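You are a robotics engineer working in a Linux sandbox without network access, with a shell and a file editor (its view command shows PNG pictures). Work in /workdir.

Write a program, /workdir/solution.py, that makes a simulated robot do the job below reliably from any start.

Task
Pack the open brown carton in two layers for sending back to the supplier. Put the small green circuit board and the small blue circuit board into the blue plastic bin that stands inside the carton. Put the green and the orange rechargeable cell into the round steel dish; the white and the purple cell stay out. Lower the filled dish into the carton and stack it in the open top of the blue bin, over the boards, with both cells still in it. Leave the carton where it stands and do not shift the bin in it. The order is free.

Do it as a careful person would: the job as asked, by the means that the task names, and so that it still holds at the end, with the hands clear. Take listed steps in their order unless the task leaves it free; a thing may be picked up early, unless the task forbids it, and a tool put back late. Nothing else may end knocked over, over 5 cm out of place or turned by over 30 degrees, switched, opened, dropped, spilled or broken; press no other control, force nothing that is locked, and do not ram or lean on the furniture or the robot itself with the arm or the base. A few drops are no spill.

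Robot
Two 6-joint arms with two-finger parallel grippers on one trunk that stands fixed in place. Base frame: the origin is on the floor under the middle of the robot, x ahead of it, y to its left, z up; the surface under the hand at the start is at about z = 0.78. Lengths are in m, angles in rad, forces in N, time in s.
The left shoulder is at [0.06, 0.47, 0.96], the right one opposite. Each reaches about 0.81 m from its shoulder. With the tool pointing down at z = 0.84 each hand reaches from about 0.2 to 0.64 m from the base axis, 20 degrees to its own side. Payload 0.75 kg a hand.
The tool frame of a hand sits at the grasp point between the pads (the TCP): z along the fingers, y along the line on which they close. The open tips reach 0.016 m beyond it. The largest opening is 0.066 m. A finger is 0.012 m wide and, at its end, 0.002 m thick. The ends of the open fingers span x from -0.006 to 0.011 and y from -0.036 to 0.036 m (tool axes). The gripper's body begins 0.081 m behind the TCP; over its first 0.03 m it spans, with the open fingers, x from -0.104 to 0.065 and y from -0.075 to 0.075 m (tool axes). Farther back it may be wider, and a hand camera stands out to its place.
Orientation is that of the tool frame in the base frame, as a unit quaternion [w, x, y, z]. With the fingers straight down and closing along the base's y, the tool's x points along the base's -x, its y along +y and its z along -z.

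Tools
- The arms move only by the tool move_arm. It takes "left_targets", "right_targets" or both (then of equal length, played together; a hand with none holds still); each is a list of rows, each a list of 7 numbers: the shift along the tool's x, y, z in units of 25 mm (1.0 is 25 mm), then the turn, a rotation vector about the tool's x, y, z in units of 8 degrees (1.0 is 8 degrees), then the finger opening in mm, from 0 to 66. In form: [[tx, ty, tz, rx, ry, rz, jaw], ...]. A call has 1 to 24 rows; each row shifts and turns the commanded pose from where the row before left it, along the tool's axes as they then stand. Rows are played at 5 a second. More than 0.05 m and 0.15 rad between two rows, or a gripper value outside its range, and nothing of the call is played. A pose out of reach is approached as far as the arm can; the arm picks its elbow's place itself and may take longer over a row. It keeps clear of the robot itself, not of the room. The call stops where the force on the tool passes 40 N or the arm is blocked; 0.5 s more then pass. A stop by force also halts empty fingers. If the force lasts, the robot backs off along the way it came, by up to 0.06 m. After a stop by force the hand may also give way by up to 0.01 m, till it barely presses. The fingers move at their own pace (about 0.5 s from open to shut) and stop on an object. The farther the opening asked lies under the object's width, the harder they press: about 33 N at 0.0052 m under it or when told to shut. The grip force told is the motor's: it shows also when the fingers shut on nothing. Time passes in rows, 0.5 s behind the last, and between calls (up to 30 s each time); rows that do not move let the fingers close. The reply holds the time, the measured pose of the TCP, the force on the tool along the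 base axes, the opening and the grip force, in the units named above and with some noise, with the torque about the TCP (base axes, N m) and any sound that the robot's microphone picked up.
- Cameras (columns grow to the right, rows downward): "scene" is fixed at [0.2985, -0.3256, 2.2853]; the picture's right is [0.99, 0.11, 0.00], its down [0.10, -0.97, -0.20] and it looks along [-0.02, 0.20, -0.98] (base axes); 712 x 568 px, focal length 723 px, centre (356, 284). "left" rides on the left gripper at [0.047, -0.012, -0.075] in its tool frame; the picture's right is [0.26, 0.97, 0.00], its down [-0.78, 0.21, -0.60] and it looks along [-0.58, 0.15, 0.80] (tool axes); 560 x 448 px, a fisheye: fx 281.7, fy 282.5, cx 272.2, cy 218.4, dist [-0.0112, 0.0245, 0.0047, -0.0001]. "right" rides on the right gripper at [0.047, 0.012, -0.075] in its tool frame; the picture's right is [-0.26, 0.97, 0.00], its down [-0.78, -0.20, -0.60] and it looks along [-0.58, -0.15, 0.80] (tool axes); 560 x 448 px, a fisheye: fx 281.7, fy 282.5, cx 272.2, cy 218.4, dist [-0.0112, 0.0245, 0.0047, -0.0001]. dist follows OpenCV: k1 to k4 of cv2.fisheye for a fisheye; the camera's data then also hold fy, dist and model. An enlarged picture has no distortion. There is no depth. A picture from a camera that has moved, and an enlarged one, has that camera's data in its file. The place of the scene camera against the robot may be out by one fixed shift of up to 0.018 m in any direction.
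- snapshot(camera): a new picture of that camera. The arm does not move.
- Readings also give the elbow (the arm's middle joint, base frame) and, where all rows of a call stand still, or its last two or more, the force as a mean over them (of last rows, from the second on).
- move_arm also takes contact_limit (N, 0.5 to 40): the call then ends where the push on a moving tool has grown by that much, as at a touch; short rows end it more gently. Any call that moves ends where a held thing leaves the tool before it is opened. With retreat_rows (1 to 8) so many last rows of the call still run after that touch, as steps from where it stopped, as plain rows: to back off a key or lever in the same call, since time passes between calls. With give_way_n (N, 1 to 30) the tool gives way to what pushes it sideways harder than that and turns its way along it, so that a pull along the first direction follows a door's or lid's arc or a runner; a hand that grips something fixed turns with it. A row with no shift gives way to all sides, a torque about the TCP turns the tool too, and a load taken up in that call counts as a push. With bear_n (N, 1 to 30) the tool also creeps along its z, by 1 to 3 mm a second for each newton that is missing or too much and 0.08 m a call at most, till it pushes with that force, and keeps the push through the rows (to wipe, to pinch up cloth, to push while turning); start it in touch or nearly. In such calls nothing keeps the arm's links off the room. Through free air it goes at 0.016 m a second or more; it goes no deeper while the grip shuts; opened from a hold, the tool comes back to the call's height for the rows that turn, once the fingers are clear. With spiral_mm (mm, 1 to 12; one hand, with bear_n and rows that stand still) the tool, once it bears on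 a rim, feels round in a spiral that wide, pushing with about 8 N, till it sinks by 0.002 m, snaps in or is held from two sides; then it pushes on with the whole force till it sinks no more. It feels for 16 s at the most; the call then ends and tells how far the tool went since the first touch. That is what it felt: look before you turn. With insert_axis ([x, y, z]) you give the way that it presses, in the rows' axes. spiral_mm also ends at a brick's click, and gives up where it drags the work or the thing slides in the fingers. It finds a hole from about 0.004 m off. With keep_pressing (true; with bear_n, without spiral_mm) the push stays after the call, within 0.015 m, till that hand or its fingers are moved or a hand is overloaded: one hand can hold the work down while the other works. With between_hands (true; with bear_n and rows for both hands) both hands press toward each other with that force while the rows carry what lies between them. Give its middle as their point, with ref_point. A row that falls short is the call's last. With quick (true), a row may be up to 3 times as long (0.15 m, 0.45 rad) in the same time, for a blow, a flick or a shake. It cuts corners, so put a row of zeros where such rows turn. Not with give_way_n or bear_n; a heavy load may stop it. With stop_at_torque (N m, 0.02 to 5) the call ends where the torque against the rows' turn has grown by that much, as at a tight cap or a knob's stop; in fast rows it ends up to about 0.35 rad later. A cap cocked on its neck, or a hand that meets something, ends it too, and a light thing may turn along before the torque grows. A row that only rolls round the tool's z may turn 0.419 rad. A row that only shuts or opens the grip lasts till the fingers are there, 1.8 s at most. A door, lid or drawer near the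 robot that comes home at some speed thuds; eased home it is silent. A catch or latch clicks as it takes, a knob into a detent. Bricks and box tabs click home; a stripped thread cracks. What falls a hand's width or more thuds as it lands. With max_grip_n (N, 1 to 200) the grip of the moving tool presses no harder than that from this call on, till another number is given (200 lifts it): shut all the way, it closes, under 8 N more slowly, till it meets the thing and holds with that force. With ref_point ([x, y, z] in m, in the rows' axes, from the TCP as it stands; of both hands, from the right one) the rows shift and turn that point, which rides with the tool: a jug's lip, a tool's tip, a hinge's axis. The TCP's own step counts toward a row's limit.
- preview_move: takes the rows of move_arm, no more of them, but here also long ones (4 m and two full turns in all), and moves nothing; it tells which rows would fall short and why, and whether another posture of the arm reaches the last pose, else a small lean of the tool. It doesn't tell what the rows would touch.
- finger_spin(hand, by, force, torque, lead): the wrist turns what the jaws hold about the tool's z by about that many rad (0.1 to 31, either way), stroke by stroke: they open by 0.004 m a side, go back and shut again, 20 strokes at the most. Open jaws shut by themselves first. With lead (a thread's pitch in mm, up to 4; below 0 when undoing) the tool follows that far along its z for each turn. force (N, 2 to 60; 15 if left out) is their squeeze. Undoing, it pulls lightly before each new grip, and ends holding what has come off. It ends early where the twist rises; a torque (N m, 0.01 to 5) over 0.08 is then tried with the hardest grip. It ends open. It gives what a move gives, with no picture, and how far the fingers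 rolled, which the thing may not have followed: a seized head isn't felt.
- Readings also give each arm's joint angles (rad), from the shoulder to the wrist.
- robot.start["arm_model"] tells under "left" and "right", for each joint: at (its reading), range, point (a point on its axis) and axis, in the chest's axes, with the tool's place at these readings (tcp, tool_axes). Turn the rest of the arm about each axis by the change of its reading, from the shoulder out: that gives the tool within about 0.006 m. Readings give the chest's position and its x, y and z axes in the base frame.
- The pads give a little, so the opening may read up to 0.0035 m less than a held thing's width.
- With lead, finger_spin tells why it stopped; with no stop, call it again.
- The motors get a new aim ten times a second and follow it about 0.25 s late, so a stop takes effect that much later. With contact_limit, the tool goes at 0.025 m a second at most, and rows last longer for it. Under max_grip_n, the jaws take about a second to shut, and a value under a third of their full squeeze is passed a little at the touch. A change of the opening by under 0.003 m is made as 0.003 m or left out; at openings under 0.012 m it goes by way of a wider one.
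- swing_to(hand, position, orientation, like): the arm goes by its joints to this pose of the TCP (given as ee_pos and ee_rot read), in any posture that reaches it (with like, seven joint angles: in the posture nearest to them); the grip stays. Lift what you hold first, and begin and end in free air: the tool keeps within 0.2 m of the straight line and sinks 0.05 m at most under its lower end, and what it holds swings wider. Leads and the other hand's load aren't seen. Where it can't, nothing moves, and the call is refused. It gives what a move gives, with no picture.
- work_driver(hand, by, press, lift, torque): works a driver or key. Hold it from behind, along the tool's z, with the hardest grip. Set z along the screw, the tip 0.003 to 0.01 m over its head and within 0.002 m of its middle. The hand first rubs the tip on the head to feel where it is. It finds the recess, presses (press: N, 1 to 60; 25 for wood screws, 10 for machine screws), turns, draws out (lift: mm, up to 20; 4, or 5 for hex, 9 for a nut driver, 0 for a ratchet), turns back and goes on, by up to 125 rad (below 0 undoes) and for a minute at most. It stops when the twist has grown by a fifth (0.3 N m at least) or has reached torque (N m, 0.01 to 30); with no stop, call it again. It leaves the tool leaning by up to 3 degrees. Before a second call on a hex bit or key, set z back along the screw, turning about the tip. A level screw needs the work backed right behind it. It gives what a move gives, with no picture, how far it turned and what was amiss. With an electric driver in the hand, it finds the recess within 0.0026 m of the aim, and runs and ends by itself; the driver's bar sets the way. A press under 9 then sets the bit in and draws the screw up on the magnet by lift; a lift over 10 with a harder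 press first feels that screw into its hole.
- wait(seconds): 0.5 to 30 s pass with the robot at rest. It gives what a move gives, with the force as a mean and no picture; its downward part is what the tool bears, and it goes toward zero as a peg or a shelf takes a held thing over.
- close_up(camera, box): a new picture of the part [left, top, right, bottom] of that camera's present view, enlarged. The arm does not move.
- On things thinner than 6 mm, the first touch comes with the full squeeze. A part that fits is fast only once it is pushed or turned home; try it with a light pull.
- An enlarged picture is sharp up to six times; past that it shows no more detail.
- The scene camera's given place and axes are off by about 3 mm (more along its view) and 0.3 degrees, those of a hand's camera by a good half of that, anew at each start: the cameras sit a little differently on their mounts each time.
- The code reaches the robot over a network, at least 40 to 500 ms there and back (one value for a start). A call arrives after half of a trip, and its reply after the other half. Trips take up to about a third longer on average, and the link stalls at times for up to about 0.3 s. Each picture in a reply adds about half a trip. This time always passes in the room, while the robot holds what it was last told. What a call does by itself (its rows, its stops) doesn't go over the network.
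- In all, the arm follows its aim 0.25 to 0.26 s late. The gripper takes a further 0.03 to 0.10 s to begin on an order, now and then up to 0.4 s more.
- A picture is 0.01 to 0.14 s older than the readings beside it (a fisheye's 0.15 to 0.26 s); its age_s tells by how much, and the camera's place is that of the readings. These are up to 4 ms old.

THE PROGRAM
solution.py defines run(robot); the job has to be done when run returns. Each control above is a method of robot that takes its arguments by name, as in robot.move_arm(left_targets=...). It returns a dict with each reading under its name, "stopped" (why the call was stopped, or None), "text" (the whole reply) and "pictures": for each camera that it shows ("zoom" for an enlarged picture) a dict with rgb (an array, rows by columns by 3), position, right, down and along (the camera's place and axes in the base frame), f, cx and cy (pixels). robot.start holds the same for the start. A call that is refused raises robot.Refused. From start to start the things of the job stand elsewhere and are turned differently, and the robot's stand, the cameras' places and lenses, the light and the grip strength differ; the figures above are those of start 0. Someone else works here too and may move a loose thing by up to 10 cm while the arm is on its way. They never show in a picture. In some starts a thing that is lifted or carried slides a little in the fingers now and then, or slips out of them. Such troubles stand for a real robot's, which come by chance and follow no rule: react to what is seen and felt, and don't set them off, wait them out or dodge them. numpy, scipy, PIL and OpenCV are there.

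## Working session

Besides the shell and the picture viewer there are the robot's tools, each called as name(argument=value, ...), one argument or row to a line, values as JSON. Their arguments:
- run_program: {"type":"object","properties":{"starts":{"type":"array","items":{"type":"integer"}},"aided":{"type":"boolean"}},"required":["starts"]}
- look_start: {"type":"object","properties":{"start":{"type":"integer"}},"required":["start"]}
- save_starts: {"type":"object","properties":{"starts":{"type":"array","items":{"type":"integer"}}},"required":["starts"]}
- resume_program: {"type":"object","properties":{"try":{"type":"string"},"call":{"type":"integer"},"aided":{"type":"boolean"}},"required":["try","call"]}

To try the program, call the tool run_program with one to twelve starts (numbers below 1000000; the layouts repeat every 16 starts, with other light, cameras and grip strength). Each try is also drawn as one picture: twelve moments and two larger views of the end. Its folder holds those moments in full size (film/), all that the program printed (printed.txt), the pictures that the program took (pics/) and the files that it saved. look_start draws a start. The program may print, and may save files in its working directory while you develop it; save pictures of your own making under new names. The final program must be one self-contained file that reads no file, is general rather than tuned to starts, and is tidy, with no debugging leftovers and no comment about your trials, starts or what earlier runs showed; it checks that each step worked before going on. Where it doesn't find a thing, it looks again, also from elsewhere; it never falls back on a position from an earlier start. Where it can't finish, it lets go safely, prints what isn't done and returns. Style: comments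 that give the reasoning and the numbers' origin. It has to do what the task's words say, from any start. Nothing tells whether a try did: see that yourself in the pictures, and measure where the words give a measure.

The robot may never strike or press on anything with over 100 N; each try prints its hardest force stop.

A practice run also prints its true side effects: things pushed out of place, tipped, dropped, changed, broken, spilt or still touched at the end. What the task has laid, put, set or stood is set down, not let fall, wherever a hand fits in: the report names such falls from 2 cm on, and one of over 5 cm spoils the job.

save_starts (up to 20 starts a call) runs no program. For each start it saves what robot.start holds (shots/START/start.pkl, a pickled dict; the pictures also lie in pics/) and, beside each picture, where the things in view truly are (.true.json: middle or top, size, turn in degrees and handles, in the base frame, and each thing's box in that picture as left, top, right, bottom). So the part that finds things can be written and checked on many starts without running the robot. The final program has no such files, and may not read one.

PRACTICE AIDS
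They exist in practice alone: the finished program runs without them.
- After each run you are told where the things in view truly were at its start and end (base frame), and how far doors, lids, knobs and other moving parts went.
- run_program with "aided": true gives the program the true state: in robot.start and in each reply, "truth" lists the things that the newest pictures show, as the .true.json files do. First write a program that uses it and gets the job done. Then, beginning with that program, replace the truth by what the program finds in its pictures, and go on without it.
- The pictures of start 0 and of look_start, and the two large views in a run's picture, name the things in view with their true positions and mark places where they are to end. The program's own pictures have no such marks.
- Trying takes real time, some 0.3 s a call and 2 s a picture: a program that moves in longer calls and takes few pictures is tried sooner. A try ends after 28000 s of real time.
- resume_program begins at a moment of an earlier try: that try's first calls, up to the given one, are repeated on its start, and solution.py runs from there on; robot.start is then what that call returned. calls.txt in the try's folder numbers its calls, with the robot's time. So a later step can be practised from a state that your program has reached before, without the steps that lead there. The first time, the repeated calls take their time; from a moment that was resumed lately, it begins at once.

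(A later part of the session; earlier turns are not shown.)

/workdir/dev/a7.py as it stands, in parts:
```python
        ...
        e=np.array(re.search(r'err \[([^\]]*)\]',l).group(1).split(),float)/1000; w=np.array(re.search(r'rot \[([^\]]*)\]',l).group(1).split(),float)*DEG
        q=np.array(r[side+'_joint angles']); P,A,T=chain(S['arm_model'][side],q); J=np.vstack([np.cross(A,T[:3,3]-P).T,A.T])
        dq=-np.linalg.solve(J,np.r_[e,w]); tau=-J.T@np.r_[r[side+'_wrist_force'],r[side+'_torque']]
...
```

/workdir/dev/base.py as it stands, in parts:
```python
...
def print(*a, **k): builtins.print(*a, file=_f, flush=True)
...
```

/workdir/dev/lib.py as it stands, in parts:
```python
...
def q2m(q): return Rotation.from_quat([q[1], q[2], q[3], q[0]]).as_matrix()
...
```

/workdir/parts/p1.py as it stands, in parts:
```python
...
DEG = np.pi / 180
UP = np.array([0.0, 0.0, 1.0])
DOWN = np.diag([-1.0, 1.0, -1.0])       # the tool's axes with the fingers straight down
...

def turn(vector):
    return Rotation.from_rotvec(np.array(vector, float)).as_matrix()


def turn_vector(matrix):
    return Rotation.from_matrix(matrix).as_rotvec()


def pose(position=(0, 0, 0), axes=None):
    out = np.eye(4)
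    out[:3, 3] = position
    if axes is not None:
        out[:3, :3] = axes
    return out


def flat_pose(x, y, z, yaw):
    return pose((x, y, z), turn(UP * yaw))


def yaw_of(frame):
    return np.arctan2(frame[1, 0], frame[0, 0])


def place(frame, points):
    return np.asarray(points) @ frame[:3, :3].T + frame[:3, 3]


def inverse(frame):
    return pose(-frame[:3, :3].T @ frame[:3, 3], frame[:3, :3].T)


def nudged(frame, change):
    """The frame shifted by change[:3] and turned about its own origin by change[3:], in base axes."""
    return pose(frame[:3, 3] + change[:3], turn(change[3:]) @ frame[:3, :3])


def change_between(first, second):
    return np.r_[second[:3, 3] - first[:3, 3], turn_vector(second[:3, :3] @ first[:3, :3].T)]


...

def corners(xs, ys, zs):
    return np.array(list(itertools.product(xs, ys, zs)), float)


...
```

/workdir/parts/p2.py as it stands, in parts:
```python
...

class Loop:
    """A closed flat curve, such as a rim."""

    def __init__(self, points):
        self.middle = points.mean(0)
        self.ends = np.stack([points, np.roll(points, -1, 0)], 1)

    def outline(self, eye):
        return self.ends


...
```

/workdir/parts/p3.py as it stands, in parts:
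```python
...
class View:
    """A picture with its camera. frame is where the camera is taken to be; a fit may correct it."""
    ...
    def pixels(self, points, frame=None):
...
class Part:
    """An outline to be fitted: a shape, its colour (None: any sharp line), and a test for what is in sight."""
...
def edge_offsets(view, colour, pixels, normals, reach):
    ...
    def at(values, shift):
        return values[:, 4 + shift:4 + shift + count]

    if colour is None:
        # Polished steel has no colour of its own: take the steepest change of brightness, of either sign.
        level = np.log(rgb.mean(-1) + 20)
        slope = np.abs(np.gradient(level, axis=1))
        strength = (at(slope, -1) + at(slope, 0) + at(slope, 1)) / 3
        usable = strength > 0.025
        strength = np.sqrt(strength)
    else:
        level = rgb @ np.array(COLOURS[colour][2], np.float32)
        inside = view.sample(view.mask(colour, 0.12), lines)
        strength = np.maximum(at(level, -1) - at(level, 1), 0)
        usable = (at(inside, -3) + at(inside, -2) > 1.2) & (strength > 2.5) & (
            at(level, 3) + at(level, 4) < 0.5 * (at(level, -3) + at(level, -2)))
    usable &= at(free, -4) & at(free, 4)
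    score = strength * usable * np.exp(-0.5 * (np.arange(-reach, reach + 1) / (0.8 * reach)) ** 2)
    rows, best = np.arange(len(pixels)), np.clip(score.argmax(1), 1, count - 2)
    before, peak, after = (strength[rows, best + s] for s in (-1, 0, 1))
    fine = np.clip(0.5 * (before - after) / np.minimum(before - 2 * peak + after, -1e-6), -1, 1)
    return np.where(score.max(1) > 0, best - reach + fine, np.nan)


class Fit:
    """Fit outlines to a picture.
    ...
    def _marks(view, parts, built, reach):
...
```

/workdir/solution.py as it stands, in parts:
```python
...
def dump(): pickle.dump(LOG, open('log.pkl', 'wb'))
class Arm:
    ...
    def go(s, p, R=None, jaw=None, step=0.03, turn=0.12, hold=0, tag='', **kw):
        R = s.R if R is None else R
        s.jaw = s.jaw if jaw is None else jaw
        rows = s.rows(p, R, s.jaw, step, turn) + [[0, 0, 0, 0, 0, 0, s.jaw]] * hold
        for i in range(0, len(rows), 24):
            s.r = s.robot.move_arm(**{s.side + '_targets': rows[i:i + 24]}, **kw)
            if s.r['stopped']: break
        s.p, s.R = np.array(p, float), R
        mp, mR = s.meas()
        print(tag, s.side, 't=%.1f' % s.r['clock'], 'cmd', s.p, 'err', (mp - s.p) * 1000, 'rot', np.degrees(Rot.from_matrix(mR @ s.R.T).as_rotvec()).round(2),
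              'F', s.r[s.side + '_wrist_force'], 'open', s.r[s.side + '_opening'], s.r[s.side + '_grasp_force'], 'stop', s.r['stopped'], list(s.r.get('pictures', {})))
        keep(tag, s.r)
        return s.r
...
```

View /tmp/m0.png

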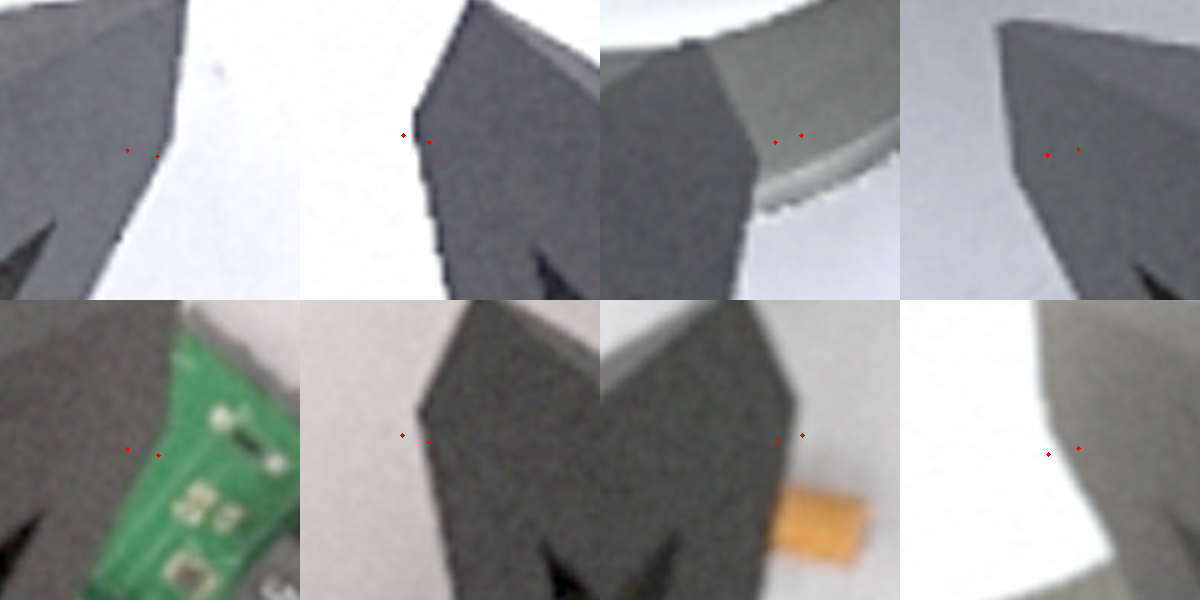

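```bash
cd /workdir; python - <<'E'
import re
s=open('parts/p3.py').read()
s=s.replace('''        strength = np.sqrt(strength)
    else:
''','''        strength = np.sqrt(strength)
    elif colour == "dark":
        level = rgb.mean(-1)
        strength = np.maximum(at(level, 1) - at(level, -1), 0)
        usable = (strength > 6) & (at(level, 3) > 1.5 * at(level, -3))
    else:
''')
open('parts/p3.py','w').write(s)
s=open('parts/p2.py').read()
s=s.replace('''class Loop:
    """A closed flat curve, such as a rim."""

    def __init__(self, points):
        self.middle = points.mean(0)
        self.ends = np.stack([points, np.roll(points, -1, 0)], 1)
''','''class Line:
    """A curve through the points, such as a rim."""

    def __init__(self, points, closed=True):
        self.middle = points.mean(0)
        self.ends = np.stack([points, np.roll(points, -1, 0)], 1)[:None if closed else -1]
''').replace('Loop(','Line(')
open('parts/p2.py','w').write(s)
E
cat > dev/a8.py <<'E'
exec(open('/workdir/dev/lib.py').read())
from scipy.optimize import least_squares
G=np.array([[-0.0135,0.002,-0.025],[-0.003,0.0,0.016],[0.009,0.002,0.016],[0.020,0.018,-0.020]])
pics=[]
for st in range(20):
    S=pickle.load(open(f'/workdir/shots/{st}/start.pkl','rb'))
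    for side in ('left','right'):
        v=View(S['pictures'][side],np.ones(3)); tool=pose(S[side+'_ee_pos'],q2m(S[side+'_ee_rot'])); pics.append((st,side,v,inverse(tool)@v.frame,S[side+'_opening']))
def fit(v,cam,op,G):
    parts=[Part(Line(G*[1,s,1],False),'dark') for s in (-1,1)]; fr=[pose((0,s*op/2,0)) for s in (-1,1)]
    b=lambda x:(nudged(cam,x),fr)
    f=Fit(v,parts,b,[.002]*3+[.003]*3,0.06); return f,parts,b
for it in range(5):
    M=[]
    for st,side,v,cam,op in pics:
        f,parts,b=fit(v,cam,op,G); marks=Fit._marks(v,parts,b(f.x),5)
        mm=[]
        for s,(p,e,n,w),part in zip((-1,1),marks,parts):
            E_=part.shape.ends; d=E_[:,1]-E_[:,0]; t=np.clip(((p[:,None]-E_[:,0])*d).sum(-1)/(d*d).sum(-1),0,1); k=np.linalg.norm(p[:,None]-E_[:,0]-t[...,None]*d,axis=-1).argmin(1) if len(p) else np.zeros(0,int)
            mm.append((s,k,t[np.arange(len(p)),k],e,n))
        M.append((f,mm))
    def geo(z):
        g=G.copy(); g[0,:2]+=z[0:2]; g[1]+=z[2:5]; g[2]+=z[5:8]; g[3,:2]+=z[8:10]; return g
    def res(z):
        g=geo(z); out=[z/0.02]
        for (st,side,v,cam,op),(f,mm) in zip(pics,M):
            def r(x): return np.concatenate([((v.pixels((g[k]+t[:,None]*(g[k+1]-g[k]))*[1,s,1]+[0,s*op/2,0],nudged(cam,x))-e)*n).sum(1) for s,k,t,e,n in mm])
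            r0=r(f.x); J=np.array([r(f.x+1e-5*d)-r0 for d in np.eye(6)]).T/1e-5; sd=np.array([.002]*3+[.003]*3); w=1/(1+(r0/2)**2)
            dx=-np.linalg.solve(np.diag(sd**-2)+J.T@(J*w[:,None]),f.x/sd**2+J.T@(w*r0)); out+= [(r0+J@dx)*np.sqrt(w),(f.x+dx)/sd]
        return np.concatenate(out)
    z=least_squares(res,np.zeros(10),x_scale=1e-3,max_nfev=4,diff_step=None).x; G=geo(z); print((G*1000).tolist().__repr__()[:0],G.ravel()*1000,np.std(res(z)))
X=np.array([f.x for f,_ in M]); print(X.mean(0)*1000,X.std(0)*1000)
for (st,side,*_),(f,_) in list(zip(pics,M))[:14]: print(st,side,f.x[:3]*1000,np.sqrt(np.diag(f.cov))[:3]*1000,f.found,f.shown)
for st in (2,5,13):
  log=pickle.load(open(f'/workdir/runs/007_start{st}/log.pkl','rb')); R={'left':[],'right':[]}
  for tag,r in log:
    if 'left_ee_pos' in r: last=r
    if tag.startswith('pic'):
        side=tag[4:]; v=View(r['pictures'][side],np.ones(3)); tool=pose(last[side+'_ee_pos'],q2m(last[side+'_ee_rot']))
        f,_,_=fit(v,inverse(tool)@v.frame,last[side+'_opening'],G); R[side].append(np.r_[f.x[:3]*1000,np.mean(f.found)])
  for side in R: print(st,side,np.median(R[side],0),np.std(R[side],0))
E
python dev/a8.py; python dev/a6.py | head -8
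```

```text
 [-12.6   3.7 -25.    0.    0.4  12.   10.5   1.6  16.5  18.7  19.  -20. ] 0.7491801737898457
 [-11.3   3.1 -25.    1.6  -0.5  10.2  11.3   0.   15.   18.4  15.  -20. ] 0.7500091679473633
 [-13.6   3.6 -25.    0.7  -0.3  14.7  10.1   0.3  16.8  17.4  16.8 -20. ] 0.45644825487801194
 [-15.4   4.4 -25.   -0.5   0.3  16.1   9.1   1.1  18.   16.7  18.  -20. ] 0.4105968755093494
 [-17.3   5.2 -25.   -1.8   0.9  17.6   7.9   1.7  19.6  15.9  19.2 -20. ] 0.40896214728809543
[ 1.2  0.3 -0.7 -0.2  0.1  0. ] [1.4 1.2 1.7 0.5 0.2 0.8]
0 left [ 0.3  0.3 -1. ] [0.3 0.3 0.5] [0.6046511627906976, 0.9736842105263158] [43, 38]
0 right [ 1.6 -1.6 -1.1] [0.3 0.3 0.5] [0.9473684210526315, 0.9523809523809523] [38, 42]
1 left [ 0.8 -0.6 -2. ] [0.3 0.3 0.5] [0.37209302325581395, 0.9473684210526315] [43, 38]
1 right [ 0.6 -1.4 -1.9] [0.3 0.3 0.5] [0.9473684210526315, 0.5714285714285714] [38, 42]
2 left [ 2.  -0.6 -1.7] [0.3 0.3 0.5] [0.2857142857142857, 0.9210526315789473] [42, 38]
2 right [1.6 2.  1.1] [0.3 0.3 0.6] [0.9736842105263158, 0.3023255813953488] [38, 43]
3 left [-0.9  0.2  0.2] [0.2 0.3 0.5] [0.29545454545454547, 1.0] [44, 39]
3 right [ 2.5  2.2 -0.3] [0.3 0.3 0.6] [1.0, 0.16279069767441862] [38, 43]
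4 left [ 0.9 -1.   1.2] [0.2 0.3 0.5] [0.25, 0.9487179487179487] [44, 39]
4 right [1.4 2.1 0.8] [0.3 0.3 0.6] [0.9736842105263158, 0.2558139534883721] [38, 43]
5 left [ 1.  -0.9 -1.5] [0.3 0.3 0.5] [0.5348837209302325, 0.868421052631579] [43, 38]
5 right [ 1.8  0.9 -2.2] [0.3 0.3 0.5] [0.9473684210526315, 0.5476190476190477] [38, 42]
6 left [ 1.6  0.2 -0.5] [0.2 0.3 0.5] [0.46511627906976744, 0.9743589743589743] [43, 39]
6 right [ 2.1  0.  -0.1] [0.2 0.3 0.5] [0.9736842105263158, 0.5813953488372093] [38, 43]
2 left [ 1.5 -1.  -2.   0.8] [1.4 0.6 0.8 0.2]
2 right [2.2 1.9 0.9 0.9] [0.8 1.  1.2 0.1]
5 left [ 0.3 -0.9 -1.1  0.8] [0.8 0.8 1.6 0.2]
5 right [ 0.7  0.3 -2.2  0.8] [1.  0.9 2.2 0.2]
13 left [ 1.3  0.1 -1.   0.8] [0.3 0.3 0.2 0.2]
13 right [ 2.1  1.  -1.8  0.8] [1.  1.  2.1 0.1]
mode 
2 l 19 off [-0.4 -1.   1.   2.  -1.4  1.2] mount [ 0.6 -0.5 -1. ] [-0.1  0.1 -0. ] []
2 r 21 off [ 1.  -0.3  1.1 -0.7 -2.7  1.1] mount [ 1.1  1.2 -0.6] [-0.3 -0.  -0. ] []
5 l 19 off [ 1.   0.8 -1.2 -3.6  1.8  0.9] mount [-1.8  0.   0.6] [-0.   0.1 -0. ] []
5 r 20 off [ 1.4  0.1  0.  -3.2 -0.7 -4.5] mount [-0.7 -0.3 -3.3] [ 0.   0.1 -0. ] []
13 l 17 off [-0.9  0.1 -0.8  1.7  1.6 -0.7] mount [0.4 0.3 1.5] [-0.1  0.   0. ] []
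13 r 19 off [ 2.1  0.4  0.1 -4.8 -1.4 -1.9] mount [ 0.6  1.  -3.5] [-0.1  0.1 -0. ] []
  rms [1.7 1.6 1.1] [0.4 0.4 0.2]  p95 [3.2 2.9 2.3] [0.8 0.9 0.4]
```

```bash
cd /workdir; python - <<'E'
s=open('dev/a8.py').read()
s=s.replace("z=least_squares(res,np.zeros(10),x_scale=1e-3,max_nfev=4,diff_step=None).x;","r0=res(np.zeros(10)); J=np.array([res(1e-5*d)-r0 for d in np.eye(10)]).T/1e-5; z=-np.linalg.lstsq(J,r0,rcond=None)[0];")
s=s.replace("w=1/(1+(r0/2)**2)","w=W.setdefault((st,side),1/(1+(r0/1.5)**2)**2)").replace("    def geo(z):","    W={}\n    def geo(z):").replace("range(5)","range(8)")
s=s.replace("G=np.array([[-0.0135,0.002,-0.025],[-0.003,0.0,0.016],[0.009,0.002,0.016],[0.020,0.018,-0.020]])","G=np.array([[-0.0173,0.0052,-0.025],[-0.002,0.0009,0.0176],[0.0079,0.0017,0.0196],[0.0159,0.0192,-0.020]])")
open('dev/a8.py','w').write(s)
E
python dev/a8.py
```

```text
 [-11.5   1.7 -25.    1.5  -1.9  10.7  10.4  -1.1  12.6  16.9  13.5 -20. ] 0.2968138348502459
 [-10.9   1.3 -25.    1.9  -2.2  10.1  10.8  -1.5  11.7  17.   13.1 -20. ] 0.2544670656950883
 [-11.1   1.5 -25.    1.7  -2.1  10.4  10.7  -1.4  12.   16.9  13.6 -20. ] 0.2561854044355777
 [-11.2   1.5 -25.    1.7  -2.   10.4  10.6  -1.4  12.   16.9  13.6 -20. ] 0.2556301707139513
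 [-11.2   1.5 -25.    1.7  -2.   10.4  10.6  -1.4  12.   16.9  13.6 -20. ] 0.2553210750604104
 [-11.2   1.5 -25.    1.7  -2.   10.4  10.6  -1.4  12.   16.9  13.6 -20. ] 0.25541672768240076
 [-11.2   1.5 -25.    1.7  -2.   10.4  10.6  -1.4  12.   16.9  13.6 -20. ] 0.2553677887533642
 [-11.1   1.5 -25.    1.7  -2.   10.4  10.6  -1.4  12.   16.9  13.5 -20. ] 0.2552757296354449
[ 0.   0.3  0.  -0.2 -0.   0.1] [1.3 1.1 1.6 0.4 0.2 0.8]
0 left [-0.9  1.2 -0.3] [0.2 0.3 0.4] [0.5897435897435898, 1.0] [39, 35]
0 right [ 0.4 -2.4 -0.3] [0.2 0.3 0.5] [0.9142857142857143, 1.0] [35, 39]
1 left [-0.3  0.4 -1.2] [0.3 0.3 0.5] [0.3333333333333333, 0.9428571428571428] [39, 35]
1 right [-0.6 -2.2 -1.1] [0.3 0.3 0.5] [0.9428571428571428, 0.6052631578947368] [35, 38]
2 left [ 0.7  0.3 -1. ] [0.3 0.3 0.5] [0.23076923076923078, 0.9428571428571428] [39, 35]
2 right [0.3 1.1 1.8] [0.3 0.3 0.5] [1.0, 0.275] [35, 40]
3 left [-2.   1.   0.8] [0.2 0.3 0.5] [0.325, 1.0] [40, 36]
3 right [1.2 1.3 0.3] [0.3 0.3 0.6] [1.0, 0.1794871794871795] [35, 39]
4 left [-0.3 -0.1  1.7] [0.2 0.3 0.5] [0.225, 0.9722222222222222] [40, 36]
4 right [0.1 1.1 1.4] [0.3 0.3 0.5] [1.0, 0.25] [35, 40]
5 left [-0.2  0.  -0.8] [0.3 0.3 0.5] [0.5641025641025641, 0.8285714285714286] [39, 35]
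5 right [ 0.6  0.1 -1.4] [0.3 0.3 0.5] [0.9428571428571428, 0.5263157894736842] [35, 38]
6 left [0.4 1.1 0.1] [0.2 0.3 0.5] [0.48717948717948717, 1.0] [39, 35]
6 right [ 0.9 -0.9  0.5] [0.2 0.3 0.5] [1.0, 0.5128205128205128] [35, 39]
2 left [ 0.6  0.2 -1.1  0.8] [0.2 0.2 0.4 0.2]
2 right [1.3 1.2 1.6 0.9] [0.6 1.  0.2 0.1]
5 left [-0.4  0.2 -0.4  0.8] [0.7 0.7 1.5 0.2]
5 right [-0.2 -0.8 -1.3  0.8] [1.  0.8 2.1 0.2]
13 left [ 0.4  1.1 -0.3  0.8] [0.3 0.3 0.2 0.2]
13 right [ 1.3 -0.1 -1.   0.8] [0.9 0.9 1.6 0.1]
```

```bash
cd /workdir; python - <<'E'
s=open('parts/p1.py').read()
a=s.index('def turn(vector)')
s=s[:a]+'''def turn(vector):
    vector = np.array(vector, float)
    return Rotation.from_rotvec(vector.reshape(-1, 3)).as_matrix().reshape(vector.shape + (3,))


def turn_vector(matrix):
    return Rotation.from_matrix(matrix).as_rotvec()


def pose(position=(0, 0, 0), axes=np.eye(3)):
    """A frame, or a stack of frames where the position or the axes are stacks."""
    position = np.asarray(position, float)
    out = np.zeros(np.broadcast_shapes(position.shape[:-1], axes.shape[:-2]) + (4, 4))
    out[..., :3, :3], out[..., :3, 3], out[..., 3, 3] = axes, position, 1
    return out


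def flat_pose(x, y, z, yaw):
    return pose((x, y, z), turn(UP * yaw))


def yaw_of(frame):
    return np.arctan2(frame[1, 0], frame[0, 0])


def place(frame, points):
    """Points given in the frame, in base axes; a stack of frames gives a stack of point sets."""
    origin = frame[:3, 3] if frame.ndim == 2 else frame[..., None, :3, 3]
    return np.asarray(points) @ frame[..., :3, :3].swapaxes(-1, -2) + origin


def inverse(frame):
    return pose(-frame[:3, :3].T @ frame[:3, 3], frame[:3, :3].T)


def shifted(frame, shift):
    return pose(frame[..., :3, 3] + shift, frame[..., :3, :3])


def nudged(frame, change):
    """The frame shifted by change[:3] and turned about its own origin by change[3:], in base axes."""
    return pose(frame[..., :3, 3] + change[..., :3], turn(change[..., 3:]) @ frame[..., :3, :3])


def change_between(first, second):
    return np.r_[second[:3, 3] - first[:3, 3], turn_vector(second[:3, :3] @ first[:3, :3].T)]


def gap(first, second):
    """How far two frames are apart, in m; a turn counts as the way of a point 5 cm out."""
    return np.linalg.norm(change_between(first, second) * [1, 1, 1, 0.05, 0.05, 0.05])


def unit(vector):
    return vector / (np.linalg.norm(vector, axis=-1, keepdims=True) + 1e-12)


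def angle_about(axis, first, second):
    return np.arctan2((np.cross(first, second) * axis).sum(-1), (first * second).sum(-1))


def heading(angle):
    return np.stack([np.cos(angle), np.sin(angle), np.zeros_like(angle)], -1)


def wrapped(angle):
    return (angle + np.pi) % (2 * np.pi) - np.pi


def combinations(*values):
    return np.array(list(itertools.product(*values)), float)


def circle(radius, z, count):
    return radius * heading(np.arange(count) * 2 * np.pi / count) + z * UP
'''
open('parts/p1.py','w').write(s)
s=open('parts/p2.py').read().replace('corners(','combinations(')
open('parts/p2.py','w').write(s)
E
cat > parts/p4.py <<'E'


# ---------------------------------------------------------------- the arms

# A joint's friction is a dead band: it comes to rest this far short of its aim, whichever way it
# went (base, shoulder, elbow, forearm roll, wrist pitch, wrist roll; from commanded against read angles).
DEAD_BAND = np.array([0.12, 0.7, 0.45, 0.22, 0.22, 0.22]) * DEG


class Arm:
    """One arm. `read` is the tool's pose by the motors, `tool` its true pose as far as that is known."""

    def __init__(self, robot, side):
        self.robot, self.side = robot, side
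        model = robot.start["arm_model"][side]
        shoulder, elbow, wrist = np.array(model["point"])[[1, 3, 5]]
        self.shoulder = place(pose(robot.start["chest position"], np.array(robot.start["chest axes"]).T), shoulder)
        self.upper, self.fore, self.hand = np.linalg.norm([elbow - shoulder, wrist - elbow, model["tcp"] - wrist], axis=1)
        self.errors = np.zeros(12)      # the six joints' offsets, and the shift and turn that they leave unexplained
        self.play = np.zeros(6)         # how far each joint's aim is ahead of it
        self.jaw = 0.066
        self.note(robot.start)

    def note(self, reply):
        w, x, y, z = reply[self.side + "_ee_rot"]
        self.read = pose(reply[self.side + "_ee_pos"], Rotation.from_quat([x, y, z, w]).as_matrix())
        self.opening = reply[self.side + "_opening"]

    def linkage(self, tool):
        """The joints' angles for a pose (or a stack of them), elbow up, and the tool's shift and turn per joint."""
        tcp, along = tool[..., :3, 3], tool[..., :3, 2]
        wrist = tcp - self.hand * along
        out = wrist - self.shoulder
        span = np.linalg.norm(out, axis=-1)
        bearing = np.arctan2(out[..., 1], out[..., 0])
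        across = heading(bearing + np.pi / 2)
        rise = np.arcsin(out[..., 2] / span) + np.arccos(np.clip(
            (self.upper ** 2 + span ** 2 - self.fore ** 2) / (2 * self.upper * span), -1, 1))
        upper = np.cos(rise)[..., None] * heading(bearing) + np.sin(rise)[..., None] * UP
        elbow = self.shoulder + self.upper * upper
        fore = unit(wrist - elbow)
        hinge = unit(np.cross(fore, along))
        angles = np.stack([bearing, -rise, angle_about(across, upper, fore), angle_about(fore, across, hinge),
                           angle_about(hinge, fore, along), angle_about(along, hinge, tool[..., :3, 1])], -1)
        axes = np.stack(np.broadcast_arrays(UP, across, across, fore, hinge, along), -2)
        pivots = np.stack(np.broadcast_arrays(self.shoulder, self.shoulder, elbow, wrist, wrist, wrist), -2)
        return angles, np.concatenate([np.cross(axes, tcp[..., None, :] - pivots), axes], -1).swapaxes(-1, -2)

    def error_rates(self, read):
        return np.hstack([self.linkage(read)[1], np.eye(6)])

    def true_for(self, read):
        return nudged(read, self.error_rates(read) @ self.errors)

    def reading_for(self, tool):
        read = tool
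        for _ in range(3):
            read = nudged(read, change_between(self.true_for(read), tool))
        return read

    @property
    def tool(self):
        return self.true_for(self.read)

    def between(self, first, second, step):
        """Poses along the straight way. The yaw is counted from the arm's bearing, so the wrist never winds up."""
        ends = []
        for tool in (first, second):
            bearing = self.linkage(tool)[0][0]
            lean = np.cross(-UP, tool[:3, 2])
            lean = unit(lean) * np.arccos(-tool[2, 2])
            ends.append(np.r_[tool[:3, 3], lean, bearing + wrapped(yaw_of(turn(-lean) @ tool[:3, :3] @ DOWN) - bearing)])
        way = ends[1] - ends[0]
        count = int(np.ceil(max(np.linalg.norm(way[:3]) / step, np.linalg.norm(way[3:]) / min(4 * step, 0.11), 1e-3)))
        mixed = ends[0] + np.arange(1, count + 1)[:, None] / count * way
        return pose(mixed[:, :3], turn(mixed[:, 3:6]) @ turn(mixed[:, 6:] * UP) @ DOWN)

    def follow(self, path, **options):
        """Play up to 23 poses (as the motors read them), each joint aimed ahead by its dead band. Why it stopped."""
        path = np.concatenate([self.read[None], path])
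        angles, rates = self.linkage(path)
        plays = [self.play]
        for moved in wrapped(np.diff(angles, axis=0)):
            way = np.sign(moved)
            plays.append(np.where(np.abs(moved) > 0.04 * DEG, way * np.maximum(DEAD_BAND, way * plays[-1]), plays[-1]))
        aims = nudged(path, (rates @ np.array(plays)[..., None])[..., 0])
        steps = [inverse(first) @ second for first, second in zip(aims, aims[1:])]
        rows = [[*(step[:3, 3] / 0.025), *(turn_vector(step[:3, :3]) / (8 * DEG)), 1000 * self.jaw] for step in steps]
        rows.append([0, 0, 0, 0, 0, 0, 1000 * self.jaw])
        reply = self.robot.move_arm(**{self.side + "_targets": np.array(rows).tolist()}, **options)
        self.note(reply)
        self.reply = reply
        reached = self.linkage(self.read)[0]
        self.play = plays[-1] + wrapped(angles[-1] - reached)
        # A joint that has moved is at the edge of its band, whatever was reckoned.
        moved = np.abs(wrapped(reached - angles[0])) > 0.1 * DEG
        self.play = np.where(moved, np.clip(plays[-1], -DEAD_BAND, DEAD_BAND), self.play)
        if reply["stopped"]:
            self.play = np.zeros(6)
        return reply["stopped"]
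E
cat > dev/e6.py <<'E'

import pickle, builtins
np.set_printoptions(precision=2, suppress=True, linewidth=200)
_f = open('log.txt', 'w')
def print(*a, **k): builtins.print(*a, file=_f, flush=True)
def run(robot):
    rng = np.random.default_rng(1); L = []
    def go(A, goal, step=0.03, tag='', **kw):
        path = A.between(A.read, goal, step); r0 = A.read; p0 = A.play.copy()
        for i in range(0, len(path), 23):
            st = A.follow(path[i:i + 23], **kw)
            if st: break
        e = change_between(goal, A.read); q = A.linkage(A.read)[0]
        L.append(dict(tag=tag, side=A.side, q0=A.linkage(r0)[0], q=q, qg=A.linkage(goal)[0], p0=p0, p=A.play.copy(), e=e, F=A.reply[A.side + '_wrist_force'], stop=st))
        print(tag, goal[:3, 3] * 1000, 'err', e[:3] * 1000, 'dq', (q - A.linkage(goal)[0]) / DEG, 'F', A.reply[A.side + '_wrist_force'], st)
        return np.linalg.norm(e[:3])
    A, B = Arm(robot, 'left'), Arm(robot, 'right')
    go(A, pose((0.25, 0.56, 1.08), DOWN)); go(B, pose((0.25, -0.56, 1.08), DOWN))
    for r in (0.13, 0.15, 0.17, 0.19, 0.21, 0.23):
        out = []
        for z in (0.8, 0.9, 1.0):
          for yaw in (0, 1.2, 2.0, 2.7):
            g = pose(B.shoulder * [1, 1, 0] + r * heading(0.4) + z * UP, turn(UP * (0.4 + yaw)) @ DOWN)
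            P = B.between(B.read, g, 0.03); P = np.concatenate([B.read[None], P[np.linspace(0, len(P) - 1, 8).astype(int)]])
            rows = [[*(s[:3, 3] / 0.025), *(turn_vector(s[:3, :3]) / (8 * DEG)), 40] for s in [inverse(a) @ b for a, b in zip(P, P[1:])]]
            t = robot.preview_move(right_targets=np.array(rows).tolist())['text']; print('PRE', r, z, yaw, t[:230].replace('\n', ' '))
    for k in range(22):
        r = rng.uniform(0.25, 0.56); b = rng.uniform(0.3, 1.0); z = rng.uniform(1.0, 1.03) if r < 0.5 else 0.99
        if r > 0.5: r = min(r, 0.54)
        g = pose(B.shoulder * [1, 1, 0] + r * heading(b) + z * UP, turn(UP * (b + rng.uniform(-2, 2))) @ DOWN)
        e = go(B, g, tag='far')
        for i in range(4):
            if e > 0.0008: e = go(B, g, tag='fix%d' % i)
        g = shifted(g, [0, 0, 0.03]); e = go(B, g, 0.01, tag='up')
        g = shifted(g, [*rng.normal(0, 0.002, 2), -0.03]); e = go(B, g, 0.005, tag='down', contact_limit=8)
        for i in range(4):
            if e > 0.0008: e = go(B, g, tag='fix%d' % i)
    # touch the table
    g = pose((0.36, 0.56, 0.86), DOWN); go(A, shifted(g, [0, 0, 0.1])); go(A, g, tag='over')
    for lim in (4, 8, 12):
        go(A, shifted(g, [0, 0, -0.09]), 0.005, tag='touch', contact_limit=lim); print(A.reply['text'][:400])
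        go(A, shifted(A.read, [0, 0, 0.02]), 0.005, tag='lift'); go(A, g, tag='over')
    pickle.dump(L, open('moves.pkl', 'wb'))
E
cat parts/p1.py parts/p2.py parts/p3.py parts/p4.py dev/e6.py > solution.py
```

```text
(no output)
```

run_program(
  starts=[0,2],
  aided=true,
)

```text
start 0: the program crashed; ended at 166 s after 187 calls; force stops 0; side effects: none; picture: runs/008_start0/film.png
truly, at the start (base frame, m): green relay board middle [0.314, 0.347, 0.791], turned -4.0 degrees; repair bin middle [0.34, -0.001, 0.846], turned -86.0 degrees; burnt blue relay board middle [0.329, 0.251, 0.791], turned -24.0 degrees; green rechargeable cell middle [0.43, -0.322, 0.787], turned 18.0 degrees; screw dish top [0.271, -0.313, 0.794], turned -88.0 degrees; orange rechargeable cell middle [0.44, -0.437, 0.787], turned 31.0 degrees; steel parts dish middle [0.271, -0.313, 0.801], turned -88.0 degrees; open carton middle [0.34, 0.0, 0.87], turned -3.0 degrees; large blue capacitor middle [0.53, 0.17, 0.822], turned -90.0 degrees; power transistor middle [0.506, 0.02, 0.782], turned -90.0 degrees; yellow capacitor discharger middle [0.541, 0.085, 0.788], turned -90.0 degrees; white rechargeable cell middle [0.58, -0.29, 0.787], turned -90.0 degrees; flux brush middle [0.495, -0.453, 0.784], turned -90.0 degrees; power transistor middle [0.536, 0.02, 0.782], turned -90.0 degrees; purple rechargeable cell middle [0.58, -0.33, 0.787], turned -90.0 degrees; power transistor middle [0.566, 0.02, 0.782], turned -90.0 degrees
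truly, at the end (base frame, m): green relay board middle [0.314, 0.347, 0.791], turned -4.0 degrees; repair bin middle [0.34, -0.001, 0.846], turned -86.0 degrees; burnt blue relay board middle [0.329, 0.251, 0.791], turned -24.0 degrees; green rechargeable cell middle [0.43, -0.322, 0.787], turned 18.0 degrees; screw dish top [0.271, -0.313, 0.794], turned -88.0 degrees; orange rechargeable cell middle [0.44, -0.437, 0.787], turned 31.0 degrees; steel parts dish middle [0.271, -0.313, 0.801], turned -88.0 degrees; open carton middle [0.34, 0.0, 0.87], turned -3.0 degrees; fresh carbon filter cassette middle [0.55, -0.07, 0.787], turned -90.0 degrees; power transistor middle [0.506, 0.02, 0.782], turned -90.0 degrees; power transistor middle [0.536, 0.02, 0.782], turned -90.0 degrees; red probe lead middle [0.337, 0.684, 0.787]; power transistor middle [0.566, 0.02, 0.782], turned -90.0 degrees; yellow capacitor discharger middle [0.541, 0.085, 0.788], turned -90.0 degrees; black probe lead middle [0.36, 0.711, 0.79]; white rechargeable cell middle [0.58, -0.29, 0.787], turned -90.0 degrees
truly, parts that move: multimeter dial turns from 0 (shut) to 120 (open) degrees: 0 at the start, 0 to 0 on the way, 0 at the end; preheater dial turns from 0 (shut) to 140 (open) degrees: 0 at the start, 0 to 0 on the way, 0 at the end
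solution.py:473: RuntimeWarning: invalid value encountered in arccos
  lean = unit(lean) * np.arccos(-tool[2, 2])
  r = _umath_linalg.det(a, signature=signature)
Traceback (most recent call last):
  File "solution.py", line 535, in run
    if e > 0.0008: e = go(B, g, tag='fix%d' % i)
                       ~~^^^^^^^^^^^^^^^^^^^^^^^
  File "solution.py", line 513, in go
    st = A.follow(path[i:i + 23], **kw)
  File "solution.py", line 490, in follow
    rows = [[*(step[:3, 3] / 0.025), *(turn_vector(step[:3, :3]) / (8 * DEG)), 1000 * self.jaw] for step in steps]
                                       ~~~~~~~~~~~^^^^^^^^^^^^^^
  File "solution.py", line 21, in turn_vector
    return Rotation.from_matrix(matrix).as_rotvec()
           ~~~~~~~~~~~~~~~~~~~~^^^^^^^^
  File "scipy/spatial/transform/_rotation.pyx", line 1159, in scipy.spatial.transform._rotation.Rotation.from_matrix
numpy.linalg.LinAlgError: SVD did not converge

start 2: the program crashed; ended at 117 s after 138 calls; force stops 0; side effects: none; picture: runs/008_start2/film.png
truly, at the start (base frame, m): green relay board middle [0.255, 0.315, 0.791], turned -40.0 degrees; repair bin middle [0.34, -0.001, 0.846], turned -86.0 degrees; burnt blue relay board middle [0.437, 0.321, 0.791], turned 167.0 degrees; green rechargeable cell middle [0.457, -0.245, 0.787], turned -64.0 degrees; screw dish top [0.27, -0.335, 0.794], turned 16.0 degrees; orange rechargeable cell middle [0.441, -0.401, 0.787], turned -179.0 degrees; steel parts dish middle [0.27, -0.335, 0.801], turned 16.0 degrees; open carton middle [0.34, 0.0, 0.87], turned -3.0 degrees; power transistor middle [0.507, 0.02, 0.782], turned -90.0 degrees; large blue capacitor middle [0.53, 0.17, 0.822], turned -90.0 degrees; yellow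 capacitor discharger middle [0.541, 0.085, 0.788], turned -90.0 degrees; fresh carbon filter cassette middle [0.55, -0.07, 0.787], turned -90.0 degrees; power transistor middle [0.537, 0.02, 0.782], turned -90.0 degrees; power transistor middle [0.567, 0.02, 0.782], turned -90.0 degrees; white rechargeable cell middle [0.58, -0.29, 0.787], turned -90.0 degrees; purple rechargeable cell middle [0.58, -0.33, 0.787], turned -90.0 degrees
truly, at the end (base frame, m): green relay board middle [0.255, 0.315, 0.791], turned -40.0 degrees; repair bin middle [0.34, -0.001, 0.846], turned -86.0 degrees; burnt blue relay board middle [0.437, 0.321, 0.791], turned 167.0 degrees; green rechargeable cell middle [0.457, -0.245, 0.787], turned -64.0 degrees; screw dish top [0.27, -0.335, 0.794], turned 16.0 degrees; orange rechargeable cell middle [0.441, -0.401, 0.787], turned -179.0 degrees; steel parts dish middle [0.27, -0.335, 0.801], turned 16.0 degrees; open carton middle [0.34, 0.0, 0.87], turned -3.0 degrees; red probe lead middle [0.337, 0.684, 0.787]; black probe lead middle [0.36, 0.711, 0.79]; fresh carbon filter cassette middle [0.55, -0.07, 0.787], turned -90.0 degrees; flux brush middle [0.495, -0.453, 0.784], turned -90.0 degrees; white rechargeable cell middle [0.58, -0.29, 0.787], turned -90.0 degrees; soldering iron stand middle [0.575, 0.49, 0.808], turned -90.0 degrees; power transistor middle [0.507, 0.02, 0.782], turned -90.0 degrees; multimeter dial middle [0.443, 0.86, 0.812], turned to 0.0 degrees (shut 0.0, open 120.0)
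truly, parts that move: multimeter dial turns from 0 (shut) to 120 (open) degrees: 0 at the start, 0 to 0 on the way, 0 at the end; preheater dial turns from 0 (shut) to 140 (open) degrees: 0 at the start, 0 to 0 on the way, 0 at the end
solution.py:473: RuntimeWarning: invalid value encountered in arccos
  lean = unit(lean) * np.arccos(-tool[2, 2])
  r = _umath_linalg.det(a, signature=signature)
Traceback (most recent call last):
  File "solution.py", line 533, in run
    e = go(B, g, tag='far')
  File "solution.py", line 513, in go
    st = A.follow(path[i:i + 23], **kw)
  File "solution.py", line 490, in follow
    rows = [[*(step[:3, 3] / 0.025), *(turn_vector(step[:3, :3]) / (8 * DEG)), 1000 * self.jaw] for step in steps]
                                       ~~~~~~~~~~~^^^^^^^^^^^^^^
  File "solution.py", line 21, in turn_vector
    return Rotation.from_matrix(matrix).as_rotvec()
           ~~~~~~~~~~~~~~~~~~~~^^^^^^^^
  File "scipy/spatial/transform/_rotation.pyx", line 1159, in scipy.spatial.transform._rotation.Rotation.from_matrix
numpy.linalg.LinAlgError: SVD did not converge
```

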